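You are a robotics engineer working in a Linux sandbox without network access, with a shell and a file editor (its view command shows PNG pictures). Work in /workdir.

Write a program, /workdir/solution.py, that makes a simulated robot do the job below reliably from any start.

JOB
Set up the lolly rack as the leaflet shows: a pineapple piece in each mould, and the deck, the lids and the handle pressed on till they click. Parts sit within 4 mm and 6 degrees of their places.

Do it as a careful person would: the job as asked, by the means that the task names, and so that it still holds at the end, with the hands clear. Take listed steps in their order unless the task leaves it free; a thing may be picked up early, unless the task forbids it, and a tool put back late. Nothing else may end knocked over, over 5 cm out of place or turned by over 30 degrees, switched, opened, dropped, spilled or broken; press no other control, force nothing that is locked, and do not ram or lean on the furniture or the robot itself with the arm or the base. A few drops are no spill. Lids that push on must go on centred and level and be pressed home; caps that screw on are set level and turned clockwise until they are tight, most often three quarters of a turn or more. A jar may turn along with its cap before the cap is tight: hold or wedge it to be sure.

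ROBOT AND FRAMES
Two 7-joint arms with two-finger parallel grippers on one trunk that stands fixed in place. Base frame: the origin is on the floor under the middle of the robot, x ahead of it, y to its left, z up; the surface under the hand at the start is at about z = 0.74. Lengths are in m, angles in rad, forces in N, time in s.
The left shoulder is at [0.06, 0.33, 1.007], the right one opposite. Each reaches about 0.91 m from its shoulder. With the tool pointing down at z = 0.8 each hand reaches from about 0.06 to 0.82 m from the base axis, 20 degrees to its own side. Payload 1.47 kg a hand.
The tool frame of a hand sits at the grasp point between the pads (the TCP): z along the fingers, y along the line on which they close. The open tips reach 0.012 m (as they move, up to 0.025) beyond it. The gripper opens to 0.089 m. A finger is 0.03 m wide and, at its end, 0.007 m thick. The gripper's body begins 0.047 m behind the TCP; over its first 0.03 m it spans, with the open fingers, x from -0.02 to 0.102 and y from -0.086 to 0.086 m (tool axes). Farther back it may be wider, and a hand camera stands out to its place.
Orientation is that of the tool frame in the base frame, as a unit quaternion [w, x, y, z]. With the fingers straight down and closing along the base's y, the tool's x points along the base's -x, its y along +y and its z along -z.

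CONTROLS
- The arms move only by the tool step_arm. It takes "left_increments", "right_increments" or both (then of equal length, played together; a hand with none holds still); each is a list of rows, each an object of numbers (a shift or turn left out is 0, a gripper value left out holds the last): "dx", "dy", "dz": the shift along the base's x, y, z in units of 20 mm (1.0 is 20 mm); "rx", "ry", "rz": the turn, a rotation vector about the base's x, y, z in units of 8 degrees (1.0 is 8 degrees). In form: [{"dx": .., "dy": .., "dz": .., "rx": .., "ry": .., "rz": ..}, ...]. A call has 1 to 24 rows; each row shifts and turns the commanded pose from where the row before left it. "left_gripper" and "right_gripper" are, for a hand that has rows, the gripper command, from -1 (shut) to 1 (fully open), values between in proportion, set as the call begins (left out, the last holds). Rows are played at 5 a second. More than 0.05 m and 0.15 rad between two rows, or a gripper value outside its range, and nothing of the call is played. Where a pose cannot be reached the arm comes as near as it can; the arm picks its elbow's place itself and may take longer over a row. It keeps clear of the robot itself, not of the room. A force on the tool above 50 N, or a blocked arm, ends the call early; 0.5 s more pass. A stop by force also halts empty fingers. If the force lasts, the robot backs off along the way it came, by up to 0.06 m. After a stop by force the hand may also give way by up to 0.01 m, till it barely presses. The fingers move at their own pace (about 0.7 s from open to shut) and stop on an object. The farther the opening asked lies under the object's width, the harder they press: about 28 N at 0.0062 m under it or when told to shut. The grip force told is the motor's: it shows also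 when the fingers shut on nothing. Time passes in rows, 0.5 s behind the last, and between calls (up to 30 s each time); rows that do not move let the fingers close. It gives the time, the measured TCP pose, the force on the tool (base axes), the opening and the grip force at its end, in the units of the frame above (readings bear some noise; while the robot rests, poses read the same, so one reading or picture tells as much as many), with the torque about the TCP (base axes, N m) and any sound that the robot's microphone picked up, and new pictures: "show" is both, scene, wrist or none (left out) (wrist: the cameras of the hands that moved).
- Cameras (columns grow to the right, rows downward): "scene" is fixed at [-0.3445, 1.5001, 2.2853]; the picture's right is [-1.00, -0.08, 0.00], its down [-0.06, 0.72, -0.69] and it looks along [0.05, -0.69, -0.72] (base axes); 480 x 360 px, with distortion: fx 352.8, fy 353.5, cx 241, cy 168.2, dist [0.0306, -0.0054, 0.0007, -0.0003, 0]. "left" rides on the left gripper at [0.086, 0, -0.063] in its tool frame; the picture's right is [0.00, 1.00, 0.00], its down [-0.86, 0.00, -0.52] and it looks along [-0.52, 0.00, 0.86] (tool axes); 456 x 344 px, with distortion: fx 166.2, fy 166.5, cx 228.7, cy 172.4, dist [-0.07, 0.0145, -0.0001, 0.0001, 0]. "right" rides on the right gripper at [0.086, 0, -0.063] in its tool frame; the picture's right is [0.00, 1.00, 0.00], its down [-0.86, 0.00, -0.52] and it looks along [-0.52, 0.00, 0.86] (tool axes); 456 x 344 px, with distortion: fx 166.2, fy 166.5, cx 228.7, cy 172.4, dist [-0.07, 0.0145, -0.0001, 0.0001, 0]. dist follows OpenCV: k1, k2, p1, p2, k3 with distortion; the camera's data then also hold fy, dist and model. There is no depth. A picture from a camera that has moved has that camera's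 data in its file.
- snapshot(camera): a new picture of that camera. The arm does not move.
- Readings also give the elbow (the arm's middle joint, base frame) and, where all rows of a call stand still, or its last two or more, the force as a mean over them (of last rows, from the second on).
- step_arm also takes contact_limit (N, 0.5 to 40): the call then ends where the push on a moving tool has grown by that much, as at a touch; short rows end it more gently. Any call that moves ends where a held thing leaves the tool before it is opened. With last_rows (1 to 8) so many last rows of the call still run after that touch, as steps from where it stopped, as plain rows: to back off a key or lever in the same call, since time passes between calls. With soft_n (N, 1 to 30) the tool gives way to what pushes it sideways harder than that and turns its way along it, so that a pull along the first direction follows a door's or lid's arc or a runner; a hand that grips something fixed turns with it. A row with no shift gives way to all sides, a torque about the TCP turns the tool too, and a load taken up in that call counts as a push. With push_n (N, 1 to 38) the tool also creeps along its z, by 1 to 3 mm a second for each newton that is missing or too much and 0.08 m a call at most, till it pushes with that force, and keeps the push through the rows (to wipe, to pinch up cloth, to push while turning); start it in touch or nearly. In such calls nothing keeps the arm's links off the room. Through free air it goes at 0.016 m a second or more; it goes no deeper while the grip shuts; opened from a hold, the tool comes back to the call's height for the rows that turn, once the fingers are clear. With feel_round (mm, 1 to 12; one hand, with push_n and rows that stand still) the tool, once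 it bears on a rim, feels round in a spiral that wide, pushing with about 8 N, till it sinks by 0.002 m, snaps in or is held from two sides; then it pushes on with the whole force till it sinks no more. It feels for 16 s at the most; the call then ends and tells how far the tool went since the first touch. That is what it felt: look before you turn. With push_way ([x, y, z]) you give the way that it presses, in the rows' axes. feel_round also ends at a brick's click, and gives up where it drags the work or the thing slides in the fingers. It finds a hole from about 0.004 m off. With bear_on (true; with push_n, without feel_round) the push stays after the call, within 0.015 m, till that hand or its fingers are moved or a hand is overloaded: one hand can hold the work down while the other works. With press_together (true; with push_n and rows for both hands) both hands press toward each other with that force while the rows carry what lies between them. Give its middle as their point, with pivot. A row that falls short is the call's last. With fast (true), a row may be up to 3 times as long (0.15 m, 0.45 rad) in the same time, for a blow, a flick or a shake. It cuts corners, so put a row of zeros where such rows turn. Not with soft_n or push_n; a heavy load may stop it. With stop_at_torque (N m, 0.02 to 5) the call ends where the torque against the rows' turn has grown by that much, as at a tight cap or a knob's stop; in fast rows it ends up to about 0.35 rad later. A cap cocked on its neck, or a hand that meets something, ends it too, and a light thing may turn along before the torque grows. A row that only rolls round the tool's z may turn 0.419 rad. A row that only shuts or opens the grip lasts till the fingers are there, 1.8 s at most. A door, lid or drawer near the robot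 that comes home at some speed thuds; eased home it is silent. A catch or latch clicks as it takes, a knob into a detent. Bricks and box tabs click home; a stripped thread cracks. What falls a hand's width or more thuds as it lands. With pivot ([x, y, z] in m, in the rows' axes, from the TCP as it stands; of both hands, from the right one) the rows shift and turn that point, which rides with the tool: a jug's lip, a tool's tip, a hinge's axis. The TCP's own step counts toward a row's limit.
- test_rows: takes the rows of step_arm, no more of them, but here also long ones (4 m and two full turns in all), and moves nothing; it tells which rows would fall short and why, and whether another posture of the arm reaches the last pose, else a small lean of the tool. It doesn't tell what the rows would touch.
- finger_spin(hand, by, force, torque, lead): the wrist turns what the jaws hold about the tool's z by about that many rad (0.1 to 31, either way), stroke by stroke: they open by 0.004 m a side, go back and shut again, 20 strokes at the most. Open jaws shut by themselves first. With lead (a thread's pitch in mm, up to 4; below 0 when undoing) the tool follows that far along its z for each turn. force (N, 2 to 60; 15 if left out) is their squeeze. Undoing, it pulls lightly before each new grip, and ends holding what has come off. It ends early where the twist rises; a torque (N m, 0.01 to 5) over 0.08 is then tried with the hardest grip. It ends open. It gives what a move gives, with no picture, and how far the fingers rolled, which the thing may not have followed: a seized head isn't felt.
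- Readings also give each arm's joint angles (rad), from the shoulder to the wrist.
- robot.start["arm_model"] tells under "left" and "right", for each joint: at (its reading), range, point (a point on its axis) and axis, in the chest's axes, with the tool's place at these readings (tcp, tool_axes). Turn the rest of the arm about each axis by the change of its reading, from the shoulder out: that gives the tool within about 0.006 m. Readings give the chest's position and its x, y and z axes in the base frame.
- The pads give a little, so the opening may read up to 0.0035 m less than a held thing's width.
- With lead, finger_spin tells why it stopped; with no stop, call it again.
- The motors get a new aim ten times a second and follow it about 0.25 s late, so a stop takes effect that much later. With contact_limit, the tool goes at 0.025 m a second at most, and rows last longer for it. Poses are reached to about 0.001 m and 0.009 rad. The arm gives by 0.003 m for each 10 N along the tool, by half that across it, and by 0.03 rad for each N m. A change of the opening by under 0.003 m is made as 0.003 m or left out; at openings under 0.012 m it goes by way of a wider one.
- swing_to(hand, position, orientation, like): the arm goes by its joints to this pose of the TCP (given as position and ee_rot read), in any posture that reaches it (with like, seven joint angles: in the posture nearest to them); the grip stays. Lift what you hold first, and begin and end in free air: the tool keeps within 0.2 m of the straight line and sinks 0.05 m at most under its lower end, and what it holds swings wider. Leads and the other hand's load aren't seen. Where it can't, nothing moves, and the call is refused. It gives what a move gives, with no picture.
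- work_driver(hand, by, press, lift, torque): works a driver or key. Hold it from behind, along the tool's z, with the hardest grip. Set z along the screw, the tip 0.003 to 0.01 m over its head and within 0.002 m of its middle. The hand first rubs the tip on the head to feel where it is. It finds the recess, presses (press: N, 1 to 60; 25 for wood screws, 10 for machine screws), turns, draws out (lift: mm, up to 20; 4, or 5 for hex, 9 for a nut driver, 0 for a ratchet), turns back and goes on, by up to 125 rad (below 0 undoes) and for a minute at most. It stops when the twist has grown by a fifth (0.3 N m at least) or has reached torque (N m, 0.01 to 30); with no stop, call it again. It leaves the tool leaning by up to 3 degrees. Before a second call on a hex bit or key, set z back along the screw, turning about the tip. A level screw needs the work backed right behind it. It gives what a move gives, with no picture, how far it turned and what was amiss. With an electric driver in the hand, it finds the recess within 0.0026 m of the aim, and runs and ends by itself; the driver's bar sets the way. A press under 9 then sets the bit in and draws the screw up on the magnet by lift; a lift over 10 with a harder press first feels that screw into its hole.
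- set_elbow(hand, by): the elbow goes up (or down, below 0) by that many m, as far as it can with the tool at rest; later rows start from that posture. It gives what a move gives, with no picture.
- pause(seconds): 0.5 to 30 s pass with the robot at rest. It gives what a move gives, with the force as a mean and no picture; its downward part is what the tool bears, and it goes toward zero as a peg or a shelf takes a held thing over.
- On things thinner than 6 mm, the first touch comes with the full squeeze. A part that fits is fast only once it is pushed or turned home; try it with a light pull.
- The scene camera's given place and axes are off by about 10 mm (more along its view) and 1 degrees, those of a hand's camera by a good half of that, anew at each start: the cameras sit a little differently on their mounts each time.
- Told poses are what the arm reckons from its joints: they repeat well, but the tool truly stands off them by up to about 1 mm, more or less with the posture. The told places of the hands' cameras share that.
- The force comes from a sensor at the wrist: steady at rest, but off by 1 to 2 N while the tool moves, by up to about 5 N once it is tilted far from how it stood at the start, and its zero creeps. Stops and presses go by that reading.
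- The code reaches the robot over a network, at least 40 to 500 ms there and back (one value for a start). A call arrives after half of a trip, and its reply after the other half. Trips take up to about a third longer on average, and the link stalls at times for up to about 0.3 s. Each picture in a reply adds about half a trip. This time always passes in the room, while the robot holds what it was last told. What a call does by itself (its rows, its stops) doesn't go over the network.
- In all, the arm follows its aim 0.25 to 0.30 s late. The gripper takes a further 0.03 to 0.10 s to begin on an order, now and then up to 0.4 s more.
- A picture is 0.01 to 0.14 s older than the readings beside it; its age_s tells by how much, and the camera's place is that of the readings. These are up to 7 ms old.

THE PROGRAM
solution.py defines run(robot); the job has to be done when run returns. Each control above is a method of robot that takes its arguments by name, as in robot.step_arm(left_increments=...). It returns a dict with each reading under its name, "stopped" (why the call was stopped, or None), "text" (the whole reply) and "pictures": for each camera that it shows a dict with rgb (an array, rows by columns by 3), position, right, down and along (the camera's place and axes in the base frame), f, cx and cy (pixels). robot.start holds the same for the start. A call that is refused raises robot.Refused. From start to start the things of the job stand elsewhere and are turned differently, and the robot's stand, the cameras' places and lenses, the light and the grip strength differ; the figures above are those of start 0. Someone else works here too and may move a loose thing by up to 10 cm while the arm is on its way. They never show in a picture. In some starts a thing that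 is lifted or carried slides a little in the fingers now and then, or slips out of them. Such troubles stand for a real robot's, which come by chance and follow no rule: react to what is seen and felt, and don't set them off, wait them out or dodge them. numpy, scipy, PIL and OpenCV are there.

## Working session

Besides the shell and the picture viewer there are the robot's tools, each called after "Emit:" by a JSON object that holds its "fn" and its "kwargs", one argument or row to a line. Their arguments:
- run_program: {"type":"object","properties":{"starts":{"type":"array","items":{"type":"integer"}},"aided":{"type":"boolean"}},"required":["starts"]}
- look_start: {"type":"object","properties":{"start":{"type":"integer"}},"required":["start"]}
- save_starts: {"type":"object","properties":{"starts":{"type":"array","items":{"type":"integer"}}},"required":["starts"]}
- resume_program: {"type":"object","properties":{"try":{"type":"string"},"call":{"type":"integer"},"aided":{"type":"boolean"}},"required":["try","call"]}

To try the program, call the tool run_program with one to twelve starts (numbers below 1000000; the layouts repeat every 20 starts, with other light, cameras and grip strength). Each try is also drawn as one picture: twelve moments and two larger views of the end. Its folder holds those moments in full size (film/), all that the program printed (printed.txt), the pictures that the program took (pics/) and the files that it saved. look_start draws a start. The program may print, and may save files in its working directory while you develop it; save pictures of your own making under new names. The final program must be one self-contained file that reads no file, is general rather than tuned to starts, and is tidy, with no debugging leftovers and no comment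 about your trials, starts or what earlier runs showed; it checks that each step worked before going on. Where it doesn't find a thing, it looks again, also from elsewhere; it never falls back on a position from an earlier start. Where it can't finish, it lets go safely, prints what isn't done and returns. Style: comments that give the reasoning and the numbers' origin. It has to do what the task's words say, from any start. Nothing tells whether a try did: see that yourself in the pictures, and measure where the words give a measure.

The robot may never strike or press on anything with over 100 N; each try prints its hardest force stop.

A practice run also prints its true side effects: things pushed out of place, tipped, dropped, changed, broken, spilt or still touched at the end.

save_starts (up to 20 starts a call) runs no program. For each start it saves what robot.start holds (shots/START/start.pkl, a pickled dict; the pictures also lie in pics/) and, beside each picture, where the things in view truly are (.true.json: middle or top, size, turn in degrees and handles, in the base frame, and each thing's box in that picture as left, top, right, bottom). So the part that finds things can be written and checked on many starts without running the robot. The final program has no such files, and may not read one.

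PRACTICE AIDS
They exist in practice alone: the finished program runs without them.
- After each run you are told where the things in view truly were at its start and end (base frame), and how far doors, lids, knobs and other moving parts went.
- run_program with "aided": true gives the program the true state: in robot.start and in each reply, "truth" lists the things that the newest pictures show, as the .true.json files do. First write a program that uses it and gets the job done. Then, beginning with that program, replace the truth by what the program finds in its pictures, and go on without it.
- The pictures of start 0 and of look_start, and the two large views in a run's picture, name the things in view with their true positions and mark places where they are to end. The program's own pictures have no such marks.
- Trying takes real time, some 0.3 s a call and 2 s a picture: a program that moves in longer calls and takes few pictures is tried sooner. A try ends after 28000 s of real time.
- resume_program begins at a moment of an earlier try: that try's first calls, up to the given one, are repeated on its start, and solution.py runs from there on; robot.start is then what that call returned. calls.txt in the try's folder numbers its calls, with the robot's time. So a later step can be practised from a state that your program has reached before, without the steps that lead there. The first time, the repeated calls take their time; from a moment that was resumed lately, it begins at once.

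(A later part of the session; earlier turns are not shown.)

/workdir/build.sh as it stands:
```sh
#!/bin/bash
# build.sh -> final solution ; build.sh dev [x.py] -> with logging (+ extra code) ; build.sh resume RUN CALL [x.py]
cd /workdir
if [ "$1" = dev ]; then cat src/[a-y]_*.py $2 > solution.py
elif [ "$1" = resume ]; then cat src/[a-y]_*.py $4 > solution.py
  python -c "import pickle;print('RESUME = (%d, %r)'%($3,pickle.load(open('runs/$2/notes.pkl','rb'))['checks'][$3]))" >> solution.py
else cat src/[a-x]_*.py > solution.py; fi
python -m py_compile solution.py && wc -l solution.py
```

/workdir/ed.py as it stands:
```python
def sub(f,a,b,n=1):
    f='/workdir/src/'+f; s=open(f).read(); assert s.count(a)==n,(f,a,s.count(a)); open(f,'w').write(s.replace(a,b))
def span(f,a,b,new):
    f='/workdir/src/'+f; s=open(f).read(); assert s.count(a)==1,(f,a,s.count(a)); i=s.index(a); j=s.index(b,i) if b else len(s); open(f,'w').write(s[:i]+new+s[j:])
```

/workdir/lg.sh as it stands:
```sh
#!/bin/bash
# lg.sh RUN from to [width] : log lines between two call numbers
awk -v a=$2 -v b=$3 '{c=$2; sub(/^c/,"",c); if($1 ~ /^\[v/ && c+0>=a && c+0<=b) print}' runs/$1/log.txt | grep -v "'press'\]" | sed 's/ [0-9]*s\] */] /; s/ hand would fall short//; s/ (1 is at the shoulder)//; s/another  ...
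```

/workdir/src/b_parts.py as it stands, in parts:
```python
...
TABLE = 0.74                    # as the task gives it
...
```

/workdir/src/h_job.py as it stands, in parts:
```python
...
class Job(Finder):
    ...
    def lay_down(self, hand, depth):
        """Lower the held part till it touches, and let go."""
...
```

```bash
cd /workdir && cat src/h_job.py
```

```text
# ------------------------------------------------------------------------------------------------
# The job
# ------------------------------------------------------------------------------------------------

def cells(height):
    return [frame((x * MM, y * MM, height)) for x, y in CELLS]


# The leaflet's steps, each a part and its seats in the base's frame. A piece is let go with its
# foot just inside a mould, as the fingers do not fit in.
STEPS = [(DECK, [frame(Z * DECK_SEAT)]), (MOULD, cells(RIM_SEAT)), (PIECE, cells(RIM_SEAT - 0.002)),
         (LID, cells(RIM_SEAT)), (HANDLE, [frame(Z * HANDLE_SEAT)])]
CLICKING = (DECK, LID, HANDLE)
# Pegs and legs find their holes from only about 1 mm off. These parts meet them this high over their seats.
TIGHT = {DECK: PEG_TOP - DECK_SEAT, HANDLE: DECK_SEAT + 0.015 - HANDLE_SEAT}
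# Where they are tried if they catch: shifted by 1.1 and 2.2 mm, and turned so that their ends move as far.
FEELS = [level(*at * MM, 0, yaw * DEG) for ring, yaws in
         (([np.zeros(2)], [0]), (circle(1.1, n=6), [0]), (circle(0.6, n=3), [-0.5, 0.5]), (circle(2.2, n=10), [0]))
         for yaw in yaws for at in ring]
# What it costs, beside the grasps, to pass a part to the other hand and to lay it down and start anew.
PASSING, LAYING = 2.5, 7


def least(plans):
    return min((cost for cost, _ in plans), default=np.inf)


class Job(Finder):
    """Fills the open seats one by one."""

    def __init__(self, robot):
        super().__init__(robot)
        self.open_seats = {part: list(seats) for part, seats in STEPS}

    def goals(self, part):
        """Each open seat, both ways round."""
        return [self.base.pose @ seat @ twin for seat in self.open_seats[part] for twin in (np.eye(4), HALF_TURN)]

    def meetings(self, part, giving, obstacles):
        """Ways to pass a part to the other hand so that this one can put it in."""
        takers = [] if giving.grips.kind == WEAK else final_grasps(giving.hand.other, part, self.goals(part), obstacles)
        return meetings(part, giving, takers, self.holder.pose[:3, 3], obstacles + [CLUTTER]) if takers else []

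    def takings(self, hand, thing, obstacles, choice):
        """The ways to take a thing; what is like an attempt that failed comes later. So does a grip
        on a fallen mould that is not from its mouth's side, as the hand cannot stand it up with that."""
        grasps = takings(hand, thing, obstacles, choice)
        for grasp in grasps if thing.part is MOULD else ():
            grasp.cost += 4 * (grasp.held[2, 2] > -0.4)
        for grasp, tried in product(grasps, self.failed):
            if tried.hand is hand and tried.grips.part is thing.part:
                way, angle = apart(grasp.pose, tried.pose)
                grasp.cost += 0.5 * (tried.grips is grasp.grips) + 2 * (way < 0.008 and angle < 12 * DEG)
        return cheapest(grasps)

    def plans(self, thing):
        """(Cost, grasp) for the ways to get a thing to a seat: at once, through the other hand, or
        after it has been laid down in the open."""
        part, obstacles, plans = thing.part, self.obstacles(thing), []
        grasps = cheapest(grasp for hand in self.hands for grasp in self.takings(hand, thing, obstacles, part.grips))
        for hand, grips in product(self.hands, part.grips):
            some = [grasp for grasp in grasps if grasp.hand is hand and grasp.grips is grips]
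            if some and grips.kind == FINAL:
                held = np.array([grasp.held for grasp in some])
                costs = leavings(hand, part, grips, held, self.goals(part), obstacles).min(1)
                plans += [(grasp.cost + cost, grasp) for grasp, cost in zip(some, costs) if np.isfinite(cost)]
        for hand in self.hands:
            for grasp in [grasp for grasp in grasps if grasp.hand is hand][:5]:
                if least(plans) > grasp.cost + PASSING + 1:
                    ways = self.meetings(part, grasp, obstacles)
                    plans += [(grasp.cost + way.cost + PASSING, grasp) for way in ways[:1]]
        return plans + [(grasp.cost + LAYING, grasp) for grasp in grasps[:1]]

    def last_resorts(self, thing):
        """Plans for a thing that is hard to get at: a makeshift grip, or moving the handle away."""
        hand = min(self.hands, key=lambda hand: np.linalg.norm(hand.arm.shoulder - thing.pose[:3, 3]))
        obstacles = self.obstacles(thing)
        grasps = self.takings(hand, thing, obstacles, makeshift_grips(hand, thing, obstacles))
        plans = [(grasp.cost + LAYING, grasp) for grasp in grasps]
        for handle in self.loose(HANDLE) if thing.part is LID else ():
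            freed = self.takings(hand, thing, self.obstacles(thing, handle), thing.part.grips)
            if freed and clearance(thing.pose, thing.part.boxes, handle.boxes, 0.1) < 0.1:
                plans += [(freed[0].cost + grasp.cost + LAYING + 2, grasp)
                          for grasp in self.takings(hand, handle, self.obstacles(handle), HANDLE.grips)]
        return plans

    def choose(self, part):
        """Which loose part to take next, and how. Far moulds need a leaning hand, so they go first,
        while the rack has room for it; of the rest, what lies on top goes first."""
        def order(thing):
            return -np.linalg.norm(thing.pose[:3, 3] - self.left.arm.shoulder) if part is MOULD else -thing.pose[2, 3]

        plans = []
        for planner, good_enough in ((self.plans, PASSING + 3), (self.last_resorts, LAYING + 2.5)):
            for thing in sorted(self.loose(part), key=order):
                if least(plans) > good_enough:
                    plans += planner(thing)
        if not plans:
            self.things = [thing for thing in self.things if thing not in self.loose(part)]
            raise Trouble(f'no {part.name} is to be had')
        return min(plans, key=lambda plan: plan[0])[1]

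    def take(self, grasp):
        """Go over the thing, see that it is still there, pinch it and draw it out of its place."""
        hand, thing, part = grasp.hand, grasp.thing, grasp.thing.part
        self.failed.append(grasp)
        self.park(hand.other)
        hand.open_to(grasp.grips.opening)
        at = thing.pose @ grasp.pose
        self.travel(hand, backed(at, HOVER), self.obstacles(), then=[at, shifted(at, grasp.out)])
        # If anything fails from here on, the thing has to be found again.
        self.things.remove(thing)
        part.last_seen = thing.pose[:3, 3]
        at = self.confirm(hand, thing) @ grasp.pose
        try:
            hand.straight(backed(at, 0.02), exact=part in TIGHT)
            # A stop comes 0.25 s late, so fruit, which dents from 7 N, is approached at 7 mm a second.
            hand.straight(at, 0.0014 if part is PIECE else 0.005, contact_limit=3 if part is PIECE else 6)
            hand.pinch(grasp.grips)
        except Trouble:
            hand.let_go(grasp.grips)
            raise
        hand.grasp = grasp
        if hand.play(between(hand.aim, shifted(at, grasp.out), 0.005), contact_limit=20):
            hand.play(between(hand.aim, at, 0.005), contact_limit=20)
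            hand.let_go(grasp.grips)
            raise Trouble(f'the {part.name} does not come free')
        if grasp.out[:2].any():
            hand.straight(shifted(at, grasp.out + CLEAR), 0.005, contact_limit=10)
        self.failed.pop()

    def lay_down(self, hand, depth):
        """Lower the held part till it touches, and let go."""
        grips, down = hand.grasp.grips, lifted(hand.aim, -depth)
        try:
            hand.play(between(hand.aim, down, 0.003) + [down] * 2, contact_limit=4)
            hand.load.last_seen = hand.load_pose[:3, 3]
        finally:
            hand.let_go(grips)

    def set_aside(self, hand):
        """Lay the held part down on the hand's free patch, to take it anew from there. It is laid as
        it lay, but a lid or the handle that stood is leant over as far as the hand allows, and a mould
        is stood up, or else laid with its mouth towards the robot."""
        grasp, part = hand.grasp, hand.load
        leans = (-60, -45, 45, 60) if part in (LID, HANDLE) else (0,)
        lies = [turn(X * lean * DEG) for lean in leans] if grasp.grips.kind == FINAL else [grasp.thing.pose[:3, :3]]
        lies += [np.eye(3)] * (part is MOULD and grasp.grips.kind != FINAL)
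        offsets = lattice((0, -0.02, -0.05, 0.05), (0, -0.025, 0.025, -0.075, 0.075), [0])
        places, yaws, lies = zip(*product(hand.patch + offsets, range(0, 360, 30), lies))
        poses = np.array([frame(place, turn(Z * yaw * DEG) @ lie) @ frame(-part.middle) @ grasp.held
                          for place, yaw, lie in zip(places, yaws, lies)])
        load = placed(inv(grasp.held), part.boxes)
        # The part is aimed 8 mm too low, so that it surely touches; the fingers stay 8 mm up, over any tray.
        fingers = lowest(poses, gripper_boxes(grasp.grips.opening))
        poses[:, 2, 3] += TABLE - np.minimum(lowest(poses, load) + 0.008, fingers - 0.008)
        room = clearance(poses, load, self.obstacles() + self.brinks, 0.08)
        # Best is a pose with room all round, near the patch, low, and with little turning of the hand.
        costs = efforts(hand, poses, grasp.grips, self.obstacles(), [0.04 * Z])[0]
        costs += np.where(room > 0.02, 3 * (1 - room / 0.08) ** 2, np.inf)
        costs += 4 * np.linalg.norm(places - hand.patch, axis=1) + 20 * poses[:, 2, 3]
        costs += [0.3 * apart(T, hand.pose)[1] for T in poses]
        costs += (part is MOULD) * (poses @ inv(grasp.held))[:, :3, 2] @ (3, 0, -9)
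        self.park(hand.other)
        for k in np.argsort(costs)[:8]:
            if np.isfinite(costs[k]) and hand.go(lifted(poses[k], 0.045), self.obstacles(), then=[poses[k]]):
                return self.lay_down(hand, 0.045)
        self.park(hand)
        raise Trouble(f'the {hand.name} hand finds nowhere to lay the {part.name}')

    def hand_over(self, giver):
        """Pass the held part to the other hand, with a look at it before and after; failing that, lay it down."""
        taker, part, given = giver.other, giver.load, giver.grasp
        self.park(taker)
        for way in self.meetings(part, given, self.obstacles())[:6]:
            if giver.go(way.pose @ given.held, self.obstacles()):
                break
        else:
            return self.set_aside(giver)
        grasp = way.grasp
        taker.open_to(grasp.grips.opening)
        self.travel(taker, backed(way.pose @ grasp.held, HOVER), self.keep_off(), then=[way.pose @ grasp.held])
        given.held = inv(self.check_load(giver, [giver.view(), taker.view()])) @ giver.pose
        at = giver.load_pose @ grasp.held
        if clearance(at, gripper_boxes(grasp.grips.opening), placed(giver.pose, gripper_boxes(giver.gap))) < 0.002:
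            raise Trouble(f'the {part.name} has slid in the {giver.name} hand')
        try:
            taker.straight(backed(at, 0.035))
            taker.straight(at, 0.005, contact_limit=6)
            taker.pinch(grasp.grips)
        except Trouble:
            taker.let_go(grasp.grips)
            raise
        taker.grasp = grasp
        giver.let_go(given.grips)
        grasp.held = inv(self.check_load(taker, [giver.view(), taker.view()])) @ taker.pose

    def line_up(self, hand):
        """See that the rack is still there and, after a miss, how the part sits in the fingers. The
        deck and the handle hide the rack from their own hand's camera, so the other one looks."""
        grasp, tight = hand.grasp, hand.load in TIGHT
        if grasp.doubts or tight:
            hand.other.open_to(OPEN)
            views = self.inspect(hand.other, hand.load_pose[:3, 3] - 0.02 * Z, 1 + bool(grasp.doubts),
                                 near=0.24, steep=35, but=[hand] + self.rack())
        else:
            views = [hand.view()]
        if grasp.doubts:
            slid = inv(hand.load_pose) @ self.check_load(hand, views)
            slid = np.r_[slid[:3, 3], turn_of(slid[:3, :3])]
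            # For a tight fit the grasp as it was made is surer than the other arm's camera, up to a point.
            slid[tight & (np.abs(slid) < spread(1.5, 1.5, 1.5, 1, 1, 1))] = 0
            grasp.held = inv(small_move(slid)) @ grasp.held
        seen = self.check_rack(views, hand.other)
        if seen.count >= 25 and not tight:
            self.move_rack(seen.pose)

    def lower(self, hand, seat):
        """Lower the held part till it touches. Parts come to rest up to 4 mm over their seats, and
        heights are known to 1 mm; a touch that comes sooner is on an edge."""
        part = hand.load
        over, deep = TIGHT.get(part, 0.006) + 0.004, 0 if part is PIECE else 0.006
        for feel in FEELS if part in TIGHT and hand.grasp.doubts else FEELS[:1]:
            at = self.base.pose @ seat @ feel @ hand.grasp.held
            hand.straight(lifted(at, max(hand.aim[2, 3] - at[2, 3], over)), 0.005)
            hand.straight(lifted(at, over), 0.005, exact=part in TIGHT, contact_limit=5)
            idle = hand.wrench
            touched = hand.play(between(hand.aim, lifted(at, -deep), 0.002) + [lifted(at, -deep)] * 2, contact_limit=5)
            if part in CLICKING and not touched:
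                raise Trouble(f'the {part.name} met nothing')
            if hand.grasp.clicked or hand.pose[2, 3] - at[2, 3] < (0.007 if part in (MOULD, HANDLE) else 0.005):
                return idle
            hand.play(between(hand.aim, lifted(at, over + 0.002), 0.004))
        raise Trouble(f'the {part.name} caught on an edge')

    def put(self, hand, k):
        """Bring the held part to one of the goals, press it home, let go, and see that it sits."""
        part, grasp, seats = hand.load, hand.grasp, self.open_seats[hand.load]
        seat = seats[k // 2] @ (HALF_TURN if k % 2 else np.eye(4))
        self.park(hand.other)
        at = self.base.pose @ seat @ grasp.held
        self.travel(hand, lifted(at, part.rise + 0.005), self.obstacles(), then=[at])
        self.line_up(hand)
        try:
            idle = self.lower(hand, seat)
            if part in CLICKING and not hand.press(hand.load_pose[:3, 3], idle):
                raise Trouble(f'the {part.name} did not click')
        except Trouble:
            # A part that has slid down in the fingers touches early and may click at that; then it stays.
            if not grasp.clicked:
                up = lifted(hand.aim, at[2, 3] + part.rise - hand.aim[2, 3])
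                hand.play(between(hand.aim, up, 0.005), contact_limit=20)
                raise
        hand.let_go(grasp.grips)
        part.last_seen = at[:3, 3]
        if not self.sits(hand, part, self.base.pose @ seat):
            raise Trouble(f'the {part.name} does not sit in its place')
        del seats[k // 2]
        part.last_seen = None
        if part is not PIECE:
            self.add(part, self.base.pose @ seat, seat)

    def sits(self, hand, part, goal, *known):
        """Whether a part is seen within the task's 4 mm and 6 degrees of its goal."""
        if part is PIECE:
            # It lies on the mould's bottom, where it hides the blue base when seen from straight above.
            bottom = apply(goal, lattice(np.arange(-10, 11, 2), (-4, -2, 0, 2, 4), [-68]) * MM)
            view = self.look(hand, bottom.mean(0), near=0.27, steep=90, within=4, but=self.things)
            return (sample(view.contrast('wood'), view.project(bottom)) > 8).mean() > 0.15
        seen = fit(self.screened([hand.view()], self.base, *known), part, goal, spread(2, 2, 1, 1.5, 1.5, 3), (4, 3, 2))
        way, angle = apart(seen.pose, goal)
        return seen.good(0.4, 8) and way < 0.004 and angle < 6 * DEG

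    def check_lids(self, views):
        """What is drawn off the rack may leave a mould leaning beside its pocket, which takes its lid
        off its place. From so far off, a lid's angle shows only to about 4 degrees."""
        for lid in self.all(LID):
            self.screened(views, lid, *self.all(MOULD))
            seen = fit(views, LID, lid.pose, spread(8, 8, 3, 8, 8, 4), (12, 8, 5, 3, 2))
            if seen.good(LID.support) and (np.array(apart(seen.pose, lid.pose)) > (0.004, 8 * DEG)).any():
                self.straighten(lid, Thing(LID, seen.pose))

    def straighten(self, lid, leaning):
        """Raise a leaning mould by its lid, just out of the 4 mm pocket, and let it down upright."""
        grasps = cheapest(grasp for hand in self.hands
                          for grasp in self.takings(hand, leaning, self.obstacles(lid), LID.grips[:1]))
        if not grasps:
            raise Trouble('a mould leans, and no hand can get at its lid')
        grasp, hand, things = grasps[0], grasps[0].hand, self.things
        self.things, grasp.out = [leaning if thing is lid else thing for thing in things], 0.008 * Z
        try:
            self.take(grasp)
            hand.straight(shifted(lid.pose @ grasp.held, grasp.out), 0.002, contact_limit=10)
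            hand.play(between(hand.aim, lid.pose @ grasp.held, 0.002), contact_limit=5)
        finally:
            self.things, LID.last_seen = things, None
            if hand.load:
                hand.let_go(grasp.grips)
        if not self.sits(hand, LID, lid.pose, lid):
            raise Trouble('a mould still leans')

    def draw_rack_back(self):
        """The rack's far row is in reach up to 0.65 m between its middle and the left shoulder. If
        someone has moved it farther, slide it a little way back towards where it stood."""
        hand, base, grips = self.left, self.base, BASE.grips[self.anchor() is not self.base]
        back = (self.usual[BASE] - base.pose[:3, 3]) * (1, 1, 0)
        if np.linalg.norm(back) < 0.02 or np.linalg.norm((base.pose[:3, 3] - hand.arm.shoulder)[:2]) < 0.65:
            return
        obstacles = self.obstacles(base, self.anchor())
        costs = efforts(hand, base.pose @ grips.poses, grips, obstacles, [0 * Z])[0] + grips.costs
        if np.isfinite(costs.min()):
            at = base.pose @ grips.poses[costs.argmin()]
            self.park(hand.other)
            hand.open_to(grips.opening)
            self.travel(hand, backed(at, HOVER), self.obstacles(), then=[at])
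            try:
                hand.straight(at, 0.005, contact_limit=6)
                hand.pinch(grips)
                hand.straight(shifted(at, unit(back) * min(np.linalg.norm(back), 0.045)), 0.003, contact_limit=12)
            finally:
                hand.let_go(grips)
                self.move_rack(shifted(self.anchor().pose, (backed(hand.pose, -HOVER) - at)[:3, 3] * (1, 1, 0)))
                self.measure_rack(hand)
        self.usual[BASE] = base.pose[:3, 3]

    def count_in_fallen_piece(self):
        """A piece that was lost over the rack may have landed in an empty mould."""
        seats, lost = self.open_seats[PIECE], PIECE.last_seen
        for k in reversed(range(len(seats))):
            goal = self.base.pose @ seats[k]
            if np.linalg.norm((goal[:3, 3] - lost)[:2]) < 0.08 and self.sits(self.free_hand(lost), PIECE, goal):
                del seats[k]
                PIECE.last_seen = None
                return True
        return False

    def advance(self, part):
        """The next move towards having one more of these parts in its place."""
        hand = next((hand for hand in self.hands if hand.load), None)
        if hand is None:
            if HANDLE.last_seen is not None:        # it is large, so it has to be known wherever it is
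                self.seek(HANDLE, 1)
            if part is PIECE and PIECE.last_seen is not None and self.count_in_fallen_piece():
                return None
            self.draw_rack_back()
            self.seek(part, len(self.open_seats[part]))
            grasp = self.choose(part)
            if part in TIGHT:
                if clearance(grasp.thing.pose, part.boxes, [b for thing in self.rack() for b in thing.boxes]) < 0.01:
                    grasp.doubts = np.inf       # it has fallen on the rack, which has to be looked over without it
                else:       # the two arms reckon up to 2 mm apart, so for a tight fit the same one has to measure
                    self.check_lids(self.measure_rack(grasp.hand if grasp.grips.kind == FINAL else grasp.hand.other))
            return self.take(grasp)
        # After three misses (four with a tight fit) a fresh grasp promises more than another try.
        if hand.load is not part or hand.grasp.doubts > 2 + (part in TIGHT):
            return self.set_aside(hand)
        costs = leavings(hand, part, hand.grasp.grips, hand.grasp.held[None], self.goals(part), self.obstacles())[0]
        costs += [0.15 * apart(goal, hand.load_pose)[1] for goal in self.goals(part)]
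        if hand.grasp.grips.kind == FINAL and np.isfinite(costs.min()):
            return self.put(hand, costs.argmin())
        return self.hand_over(hand)

    def work(self):
        for attempt in range(3):
            try:
                self.survey(attempt)
                break
            except SETBACKS as trouble:
                print(f'looking again: {trouble}')
        else:
            raise Trouble('the set was not found on the table')
        self.assemble()

    def assemble(self):
        for part, _ in STEPS:
            while self.open_seats[part]:
                self.seat_one(part)

    def seat_one(self, part):
        """Keep at it for 24 moves or half an hour; a part takes 2 to 5 moves if nothing goes wrong."""
        count, end, self.failed = len(self.open_seats[part]), self.left.clock + 1800, []
        for _ in range(24):
            try:
                self.advance(part)
            except SETBACKS as trouble:
                print(f'starting over: {trouble}')
                for hand in self.hands:
                    if hand.load:
                        hand.grasp.doubts += 1
            if len(self.open_seats[part]) < count:
                return
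            if self.left.clock > end:
                break
        raise Trouble(f'the {part.name} could not be put in')

    def stand_down(self):
        """Empty both hands and take them clear."""
        for hand, move in product(self.hands, (self.set_aside, self.park)):
            try:
                if hand.load or move == self.park:
                    move(hand)
            except SETBACKS as trouble:
                print(trouble)


def run(robot):
    job = Job(robot)
    try:
        job.work()
    except SETBACKS as trouble:
        print(f'Given up: {trouble}.')
    job.stand_down()
    missing = [f'{len(seats)} x {part.name}' for part, seats in job.open_seats.items() if seats]
    print(f'Not in place: {", ".join(missing)}.' if missing else 'The rack is set up.')
```

```bash
cd /workdir && for s in "32 288 300" "34 356 366" "37 272 280" "46 314 322"; do set -- $s; echo "== $1"; ./lg.sh 028_start$1 $2 $3 150 | head -8; done; echo; ./lg.sh 028_start36 628 690 150 | grep -v "fit#" | head -30
```

```text
== 32
[v56 c290] fit#58 spot_upright pineapple piece (409.0 265.3 744.5 y-90.7 t0.0) [-1.1, -0.1, 0.5, -0.0, -0.0, 11.3] 0.59 69
[v56 c290] fit#59 spot_upright pineapple piece (367.3 266.1 743.9 y-83.5 t0.0) [-0.2, 0.5, -0.1, -0.0, 0.0, -5.5] 0.58 69
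[v56 c290] fit#60 spot_upright pineapple piece (407.9 209.9 744.1 y-93.5 t0.1) [0.2, 0.7, 0.1, 0.0, 0.1, 8.5] 0.55 71
[v56 c290] fit#61 spot_upright pineapple piece (411.2 328.4 743.8 y-88.2 t0.0) [0.4, -0.7, -0.2, -0.0, 0.0, 1.8] 0.61 88
[v56 c290] fit#62 spot_upright pineapple piece (368.0 329.4 744.7 y-87.1 t0.0) [-0.6, -1.8, 0.7, -0.0, -0.0, 2.9] 0.53 58
[v56 c290] fit#63 spot_upright pineapple piece (365.9 212.2 744.0 y-101.2 t0.0) [-1.9, 0.1, -0.0, -0.0, 0.0, 0.8] 0.62 87
[v56 c290] take left (368.0 329.4 744.7 y-87.1 t0.0) final g0 w24 cost 0.1 tilt 0 out [ 0.  0. 30.]
[v57 c294] fit#64 confirm pineapple piece (368.0 329.4 744.7 y-87.1 t0.0) [0.0, 0.0, 0.0, 0.0, 0.0, 0.0] 0.00 0
== 34
[v66 c357] advance pineapple piece open 2 known 2  CHECKPOINT 357
[v66 c357] take left (476.4 137.8 743.7 y-98.1 t0.0) final g0 w24 cost 0.7 tilt 0 out [ 0.  0. 30.]
[v67 c361] fit#68 confirm pineapple piece (476.4 137.8 743.7 y-98.1 t0.0) [0.0, 0.0, 0.0, 0.0, 0.0, 0.0] 0.00 0
[v67 c361] PRINT starting over: the pineapple piece is not where it was
[v67 c361] advance pineapple piece open 2 known 1  CHECKPOINT 361
== 37
[v55 c276] fit#60 confirm pineapple piece (324.2 133.9 745.0 y-90.2 t0.0) [0.0, 0.0, 0.0, 0.0, 0.0, 0.0] 0.00 0
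[v55 c276] PRINT starting over: the pineapple piece is not where it was
[v55 c276] advance pineapple piece open 6 known 5  CHECKPOINT 276
== 46
[v61 c319] fit#66 confirm pineapple piece (403.3 62.9 743.5 y-103.0 t0.0) [0.0, 0.0, 0.0, 0.0, 0.0, 0.0] 0.00 0
[v61 c319] PRINT starting over: the pineapple piece is not where it was
[v61 c319] advance pineapple piece open 4 known 3  CHECKPOINT 319

[v111 c637] ['take', 'pinch'] right [563.8, -248.8, 796.5] F [-0.6, -0.5, 4.4] [-0.1, 0.17, 0.05] gap 0.0048 26.1  
[v111 c637] let_go 
[v111 c639] PRINT starting over: the right hand did not get hold of the lid
[v111 c639] advance lid open 1 known 0  CHECKPOINT 639
[v118 c662] take right (566.1 -243.6 763.8 y-1.7 t112.0) firm g5 w9 cost 1.7 tilt 22 out [ 0.  0. 65.]
[v119 c670] ['take', 'pinch'] right [563.9, -253.6, 792.2] F [0.5, 0.6, 0.0] [-0.07, 0.07, 0.04] gap 0.0091 28.3  
[v119 c671] ['take'] right [564.5, -253.8, 827.5] F [0.3, 0.7, -0.3] [-0.06, 0.04, 0.02] gap 0.0 22.8 stopped in row 8 (right hand): the held  
[v119 c671] PRINT starting over: the lid slipped from the right hand
[v119 c671] advance lid open 1 known 0  CHECKPOINT 671
```

```bash
cd /workdir && for s in "32 294 330" "34 361 395" "37 276 310" "46 319 350"; do set -- $s; echo "== $1"; ./lg.sh 028_start$1 $2 $3 130 | grep -E "spot_|take left|take right|confirm" | awk '$(NF-1)>0.3 || /take|confirm/' | head -9; done; python show.py 028_start32 2 2 56 >/dev/null; cat show.py | head -30
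```

```text
== 32
[v57 c294] fit#64 confirm pineapple piece (368.0 329.4 744.7 y-87.1 t0.0) [0.0, 0.0, 0.0, 0.0, 0.0, 0.0] 0.00 0
[v61 c308] fit#65 spot_upright pineapple piece (409.3 265.3 744.0 y-90.0 t0.0) [-1.0, -0.2, -0.0, 0.0, -0.0, -0.0] 0.48 41
[v61 c308] fit#66 spot_upright pineapple piece (367.4 266.7 744.0 y-86.3 t0.0) [0.6, -0.3, 0.0, 0.0, 0.0, -8.3] 0.57 75
[v61 c308] fit#67 spot_upright pineapple piece (366.2 212.2 744.1 y-99.8 t0.0) [-0.3, 0.1, 0.1, 0.0, -0.0, 2.2] 0.52 30
[v61 c308] fit#68 spot_upright pineapple piece (411.0 328.5 744.0 y-86.3 t0.0) [0.3, 0.0, 0.0, -0.0, -0.0, 3.7] 0.62 81
[v61 c308] fit#69 spot_upright pineapple piece (388.2 353.3 744.7 y-92.3 t0.0) [-0.3, -0.4, 0.7, -0.0, 0.0, 9.7] 0.60 79
[v61 c308] take right (407.9 209.9 744.1 y-93.5 t0.1) final g0 w24 cost 0.0 tilt 0 out [ 0.  0. 30.]
[v62 c315] fit#71 confirm pineapple piece (407.9 210.6 744.0 y-94.1 t0.1) [-0.7, -0.1, -0.1, 0.0, -0.0, -0.6] 0.75 24
== 34
[v67 c361] fit#68 confirm pineapple piece (476.4 137.8 743.7 y-98.1 t0.0) [0.0, 0.0, 0.0, 0.0, 0.0, 0.0] 0.00 0
[v71 c376] fit#69 spot_upright pineapple piece (470.9 257.6 744.8 y-87.8 t0.0) [-4.8, -0.4, 0.8, -0.0, -0.0, 2.2] 0.58 59
[v71 c376] fit#70 spot_upright pineapple piece (502.7 207.5 744.7 y-104.4 t0.0) [-1.5, 1.1, 0.7, 0.0, -0.0, -2.4] 0.53 60
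[v71 c376] take left (470.9 257.6 744.8 y-87.8 t0.0) final g1 w24 cost 0.6 tilt 14 out [ 0.  0. 30.]
[v72 c380] fit#71 confirm pineapple piece (470.9 256.2 744.7 y-87.8 t0.0) [1.4, -0.1, -0.1, -0.0, 0.0, -0.1] 0.79 26
== 37
[v55 c276] fit#60 confirm pineapple piece (324.2 133.9 745.0 y-90.2 t0.0) [0.0, 0.0, 0.0, 0.0, 0.0, 0.0] 0.00 0
[v59 c292] fit#61 spot_upright pineapple piece (282.6 78.6 744.1 y-100.1 t0.0) [-0.6, -0.7, 0.1, -0.0, -0.0, 1.9] 0.63 76
[v59 c292] fit#62 spot_upright pineapple piece (282.1 133.6 744.1 y-78.0 t0.0) [-0.1, 0.5, 0.1, -0.0, -0.0, -0.0] 0.52 55
[v59 c292] fit#63 spot_upright pineapple piece (309.1 160.0 744.0 y-91.1 t0.0) [-1.3, -0.9, -0.0, -0.0, -0.0, -13.1] 0.54 62
[v59 c292] fit#64 spot_upright pineapple piece (324.6 78.3 744.0 y-96.9 t0.0) [-0.3, -0.7, 0.0, 0.0, -0.0, 5.1] 0.62 92
[v59 c292] fit#65 spot_upright pineapple piece (323.5 197.1 744.2 y-79.7 t0.0) [-0.7, -0.1, 0.2, 0.0, -0.0, -1.7] 0.48 63
[v59 c292] fit#66 spot_upright pineapple piece (280.5 196.0 743.9 y-87.5 t0.0) [-1.1, -1.2, -0.1, -0.0, -0.0, 2.5] 0.46 48
[v59 c292] take right (323.5 197.1 744.2 y-79.7 t0.0) final g2 w16 cost 1.8 tilt 0 out [ 0.  0. 30.]
[v60 c300] fit#67 confirm pineapple piece (324.2 195.2 744.2 y-81.5 t0.0) [2.0, 0.4, 0.0, 0.0, 0.0, -1.8] 0.37 16
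== 46
[v61 c319] fit#66 confirm pineapple piece (403.3 62.9 743.5 y-103.0 t0.0) [0.0, 0.0, 0.0, 0.0, 0.0, 0.0] 0.00 0
[v65 c333] fit#67 spot_upright pineapple piece (444.8 57.0 742.8 y-103.3 t0.0) [-0.6, -0.1, -1.2, 0.0, 0.0, -1.3] 0.56 69
[v65 c333] fit#68 spot_upright pineapple piece (450.1 110.3 743.4 y-93.5 t0.0) [-0.1, 0.7, -0.6, -0.0, -0.0, 8.5] 0.48 53
[v65 c333] fit#69 spot_upright pineapple piece (411.0 128.0 743.1 y-112.8 t0.0) [0.1, 0.8, -0.9, 0.0, -0.0, 1.2] 0.46 48
[v65 c333] fit#70 spot_upright pineapple piece (415.7 179.9 743.6 y-98.2 t0.0) [-6.5, -0.4, -0.4, 0.0, -0.0, 3.8] 0.60 66
[v65 c333] take right (415.7 179.9 743.6 y-98.2 t0.0) final g1 w24 cost 0.6 tilt 15 out [ 0.  0. 30.]
[v66 c340] fit#71 confirm pineapple piece (414.1 179.4 743.6 y-98.6 t0.0) [0.7, -1.6, -0.0, -0.0, 0.0, -0.4] 0.71 22
from dev import *
import sys
# show.py run scale ncols ids...   (ids may be a-b)
run,sc,nc=sys.argv[1],float(sys.argv[2]),int(sys.argv[3]);ids=[]
for a in sys.argv[4:]:
    ids+=list(range(int(a.split('-')[0]),int(a.split('-')[1])+1)) if '-' in a else [int(a)]
tile([draw(v,(),sc,depth=float(os.environ.get('D',0))) for v in runviews(run,ids)],nc,(int(456*sc),int(344*sc)),labels=ids)
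```

```bash
cd /workdir && python - <<'E'
from ed import *
sub('h_job.py', '''        """Empty both hands and take them clear."""
        for hand, move in product(self.hands, (self.set_aside, self.park)):
''', '''        """Empty both hands and take them clear. What finds no free place is let down where it is."""
        for hand, move in product(self.hands, (self.set_aside, self.let_down, self.park)):
''')
sub('h_job.py', '''    def stand_down(self):
''', '''    def let_down(self, hand):
        self.lay_down(hand, hand.aim[2, 3] - TABLE)

    def stand_down(self):
''')
E
./build.sh dev; grep -n "class Job\|def run\|stand_down\|LIMIT" src/y_dev.py
```

```text
2301 solution.py
7:LIMIT = 2300
38:            if _LOG['clock'] > LIMIT: raise TimeoutError('dev limit')
110:def run(robot):
```

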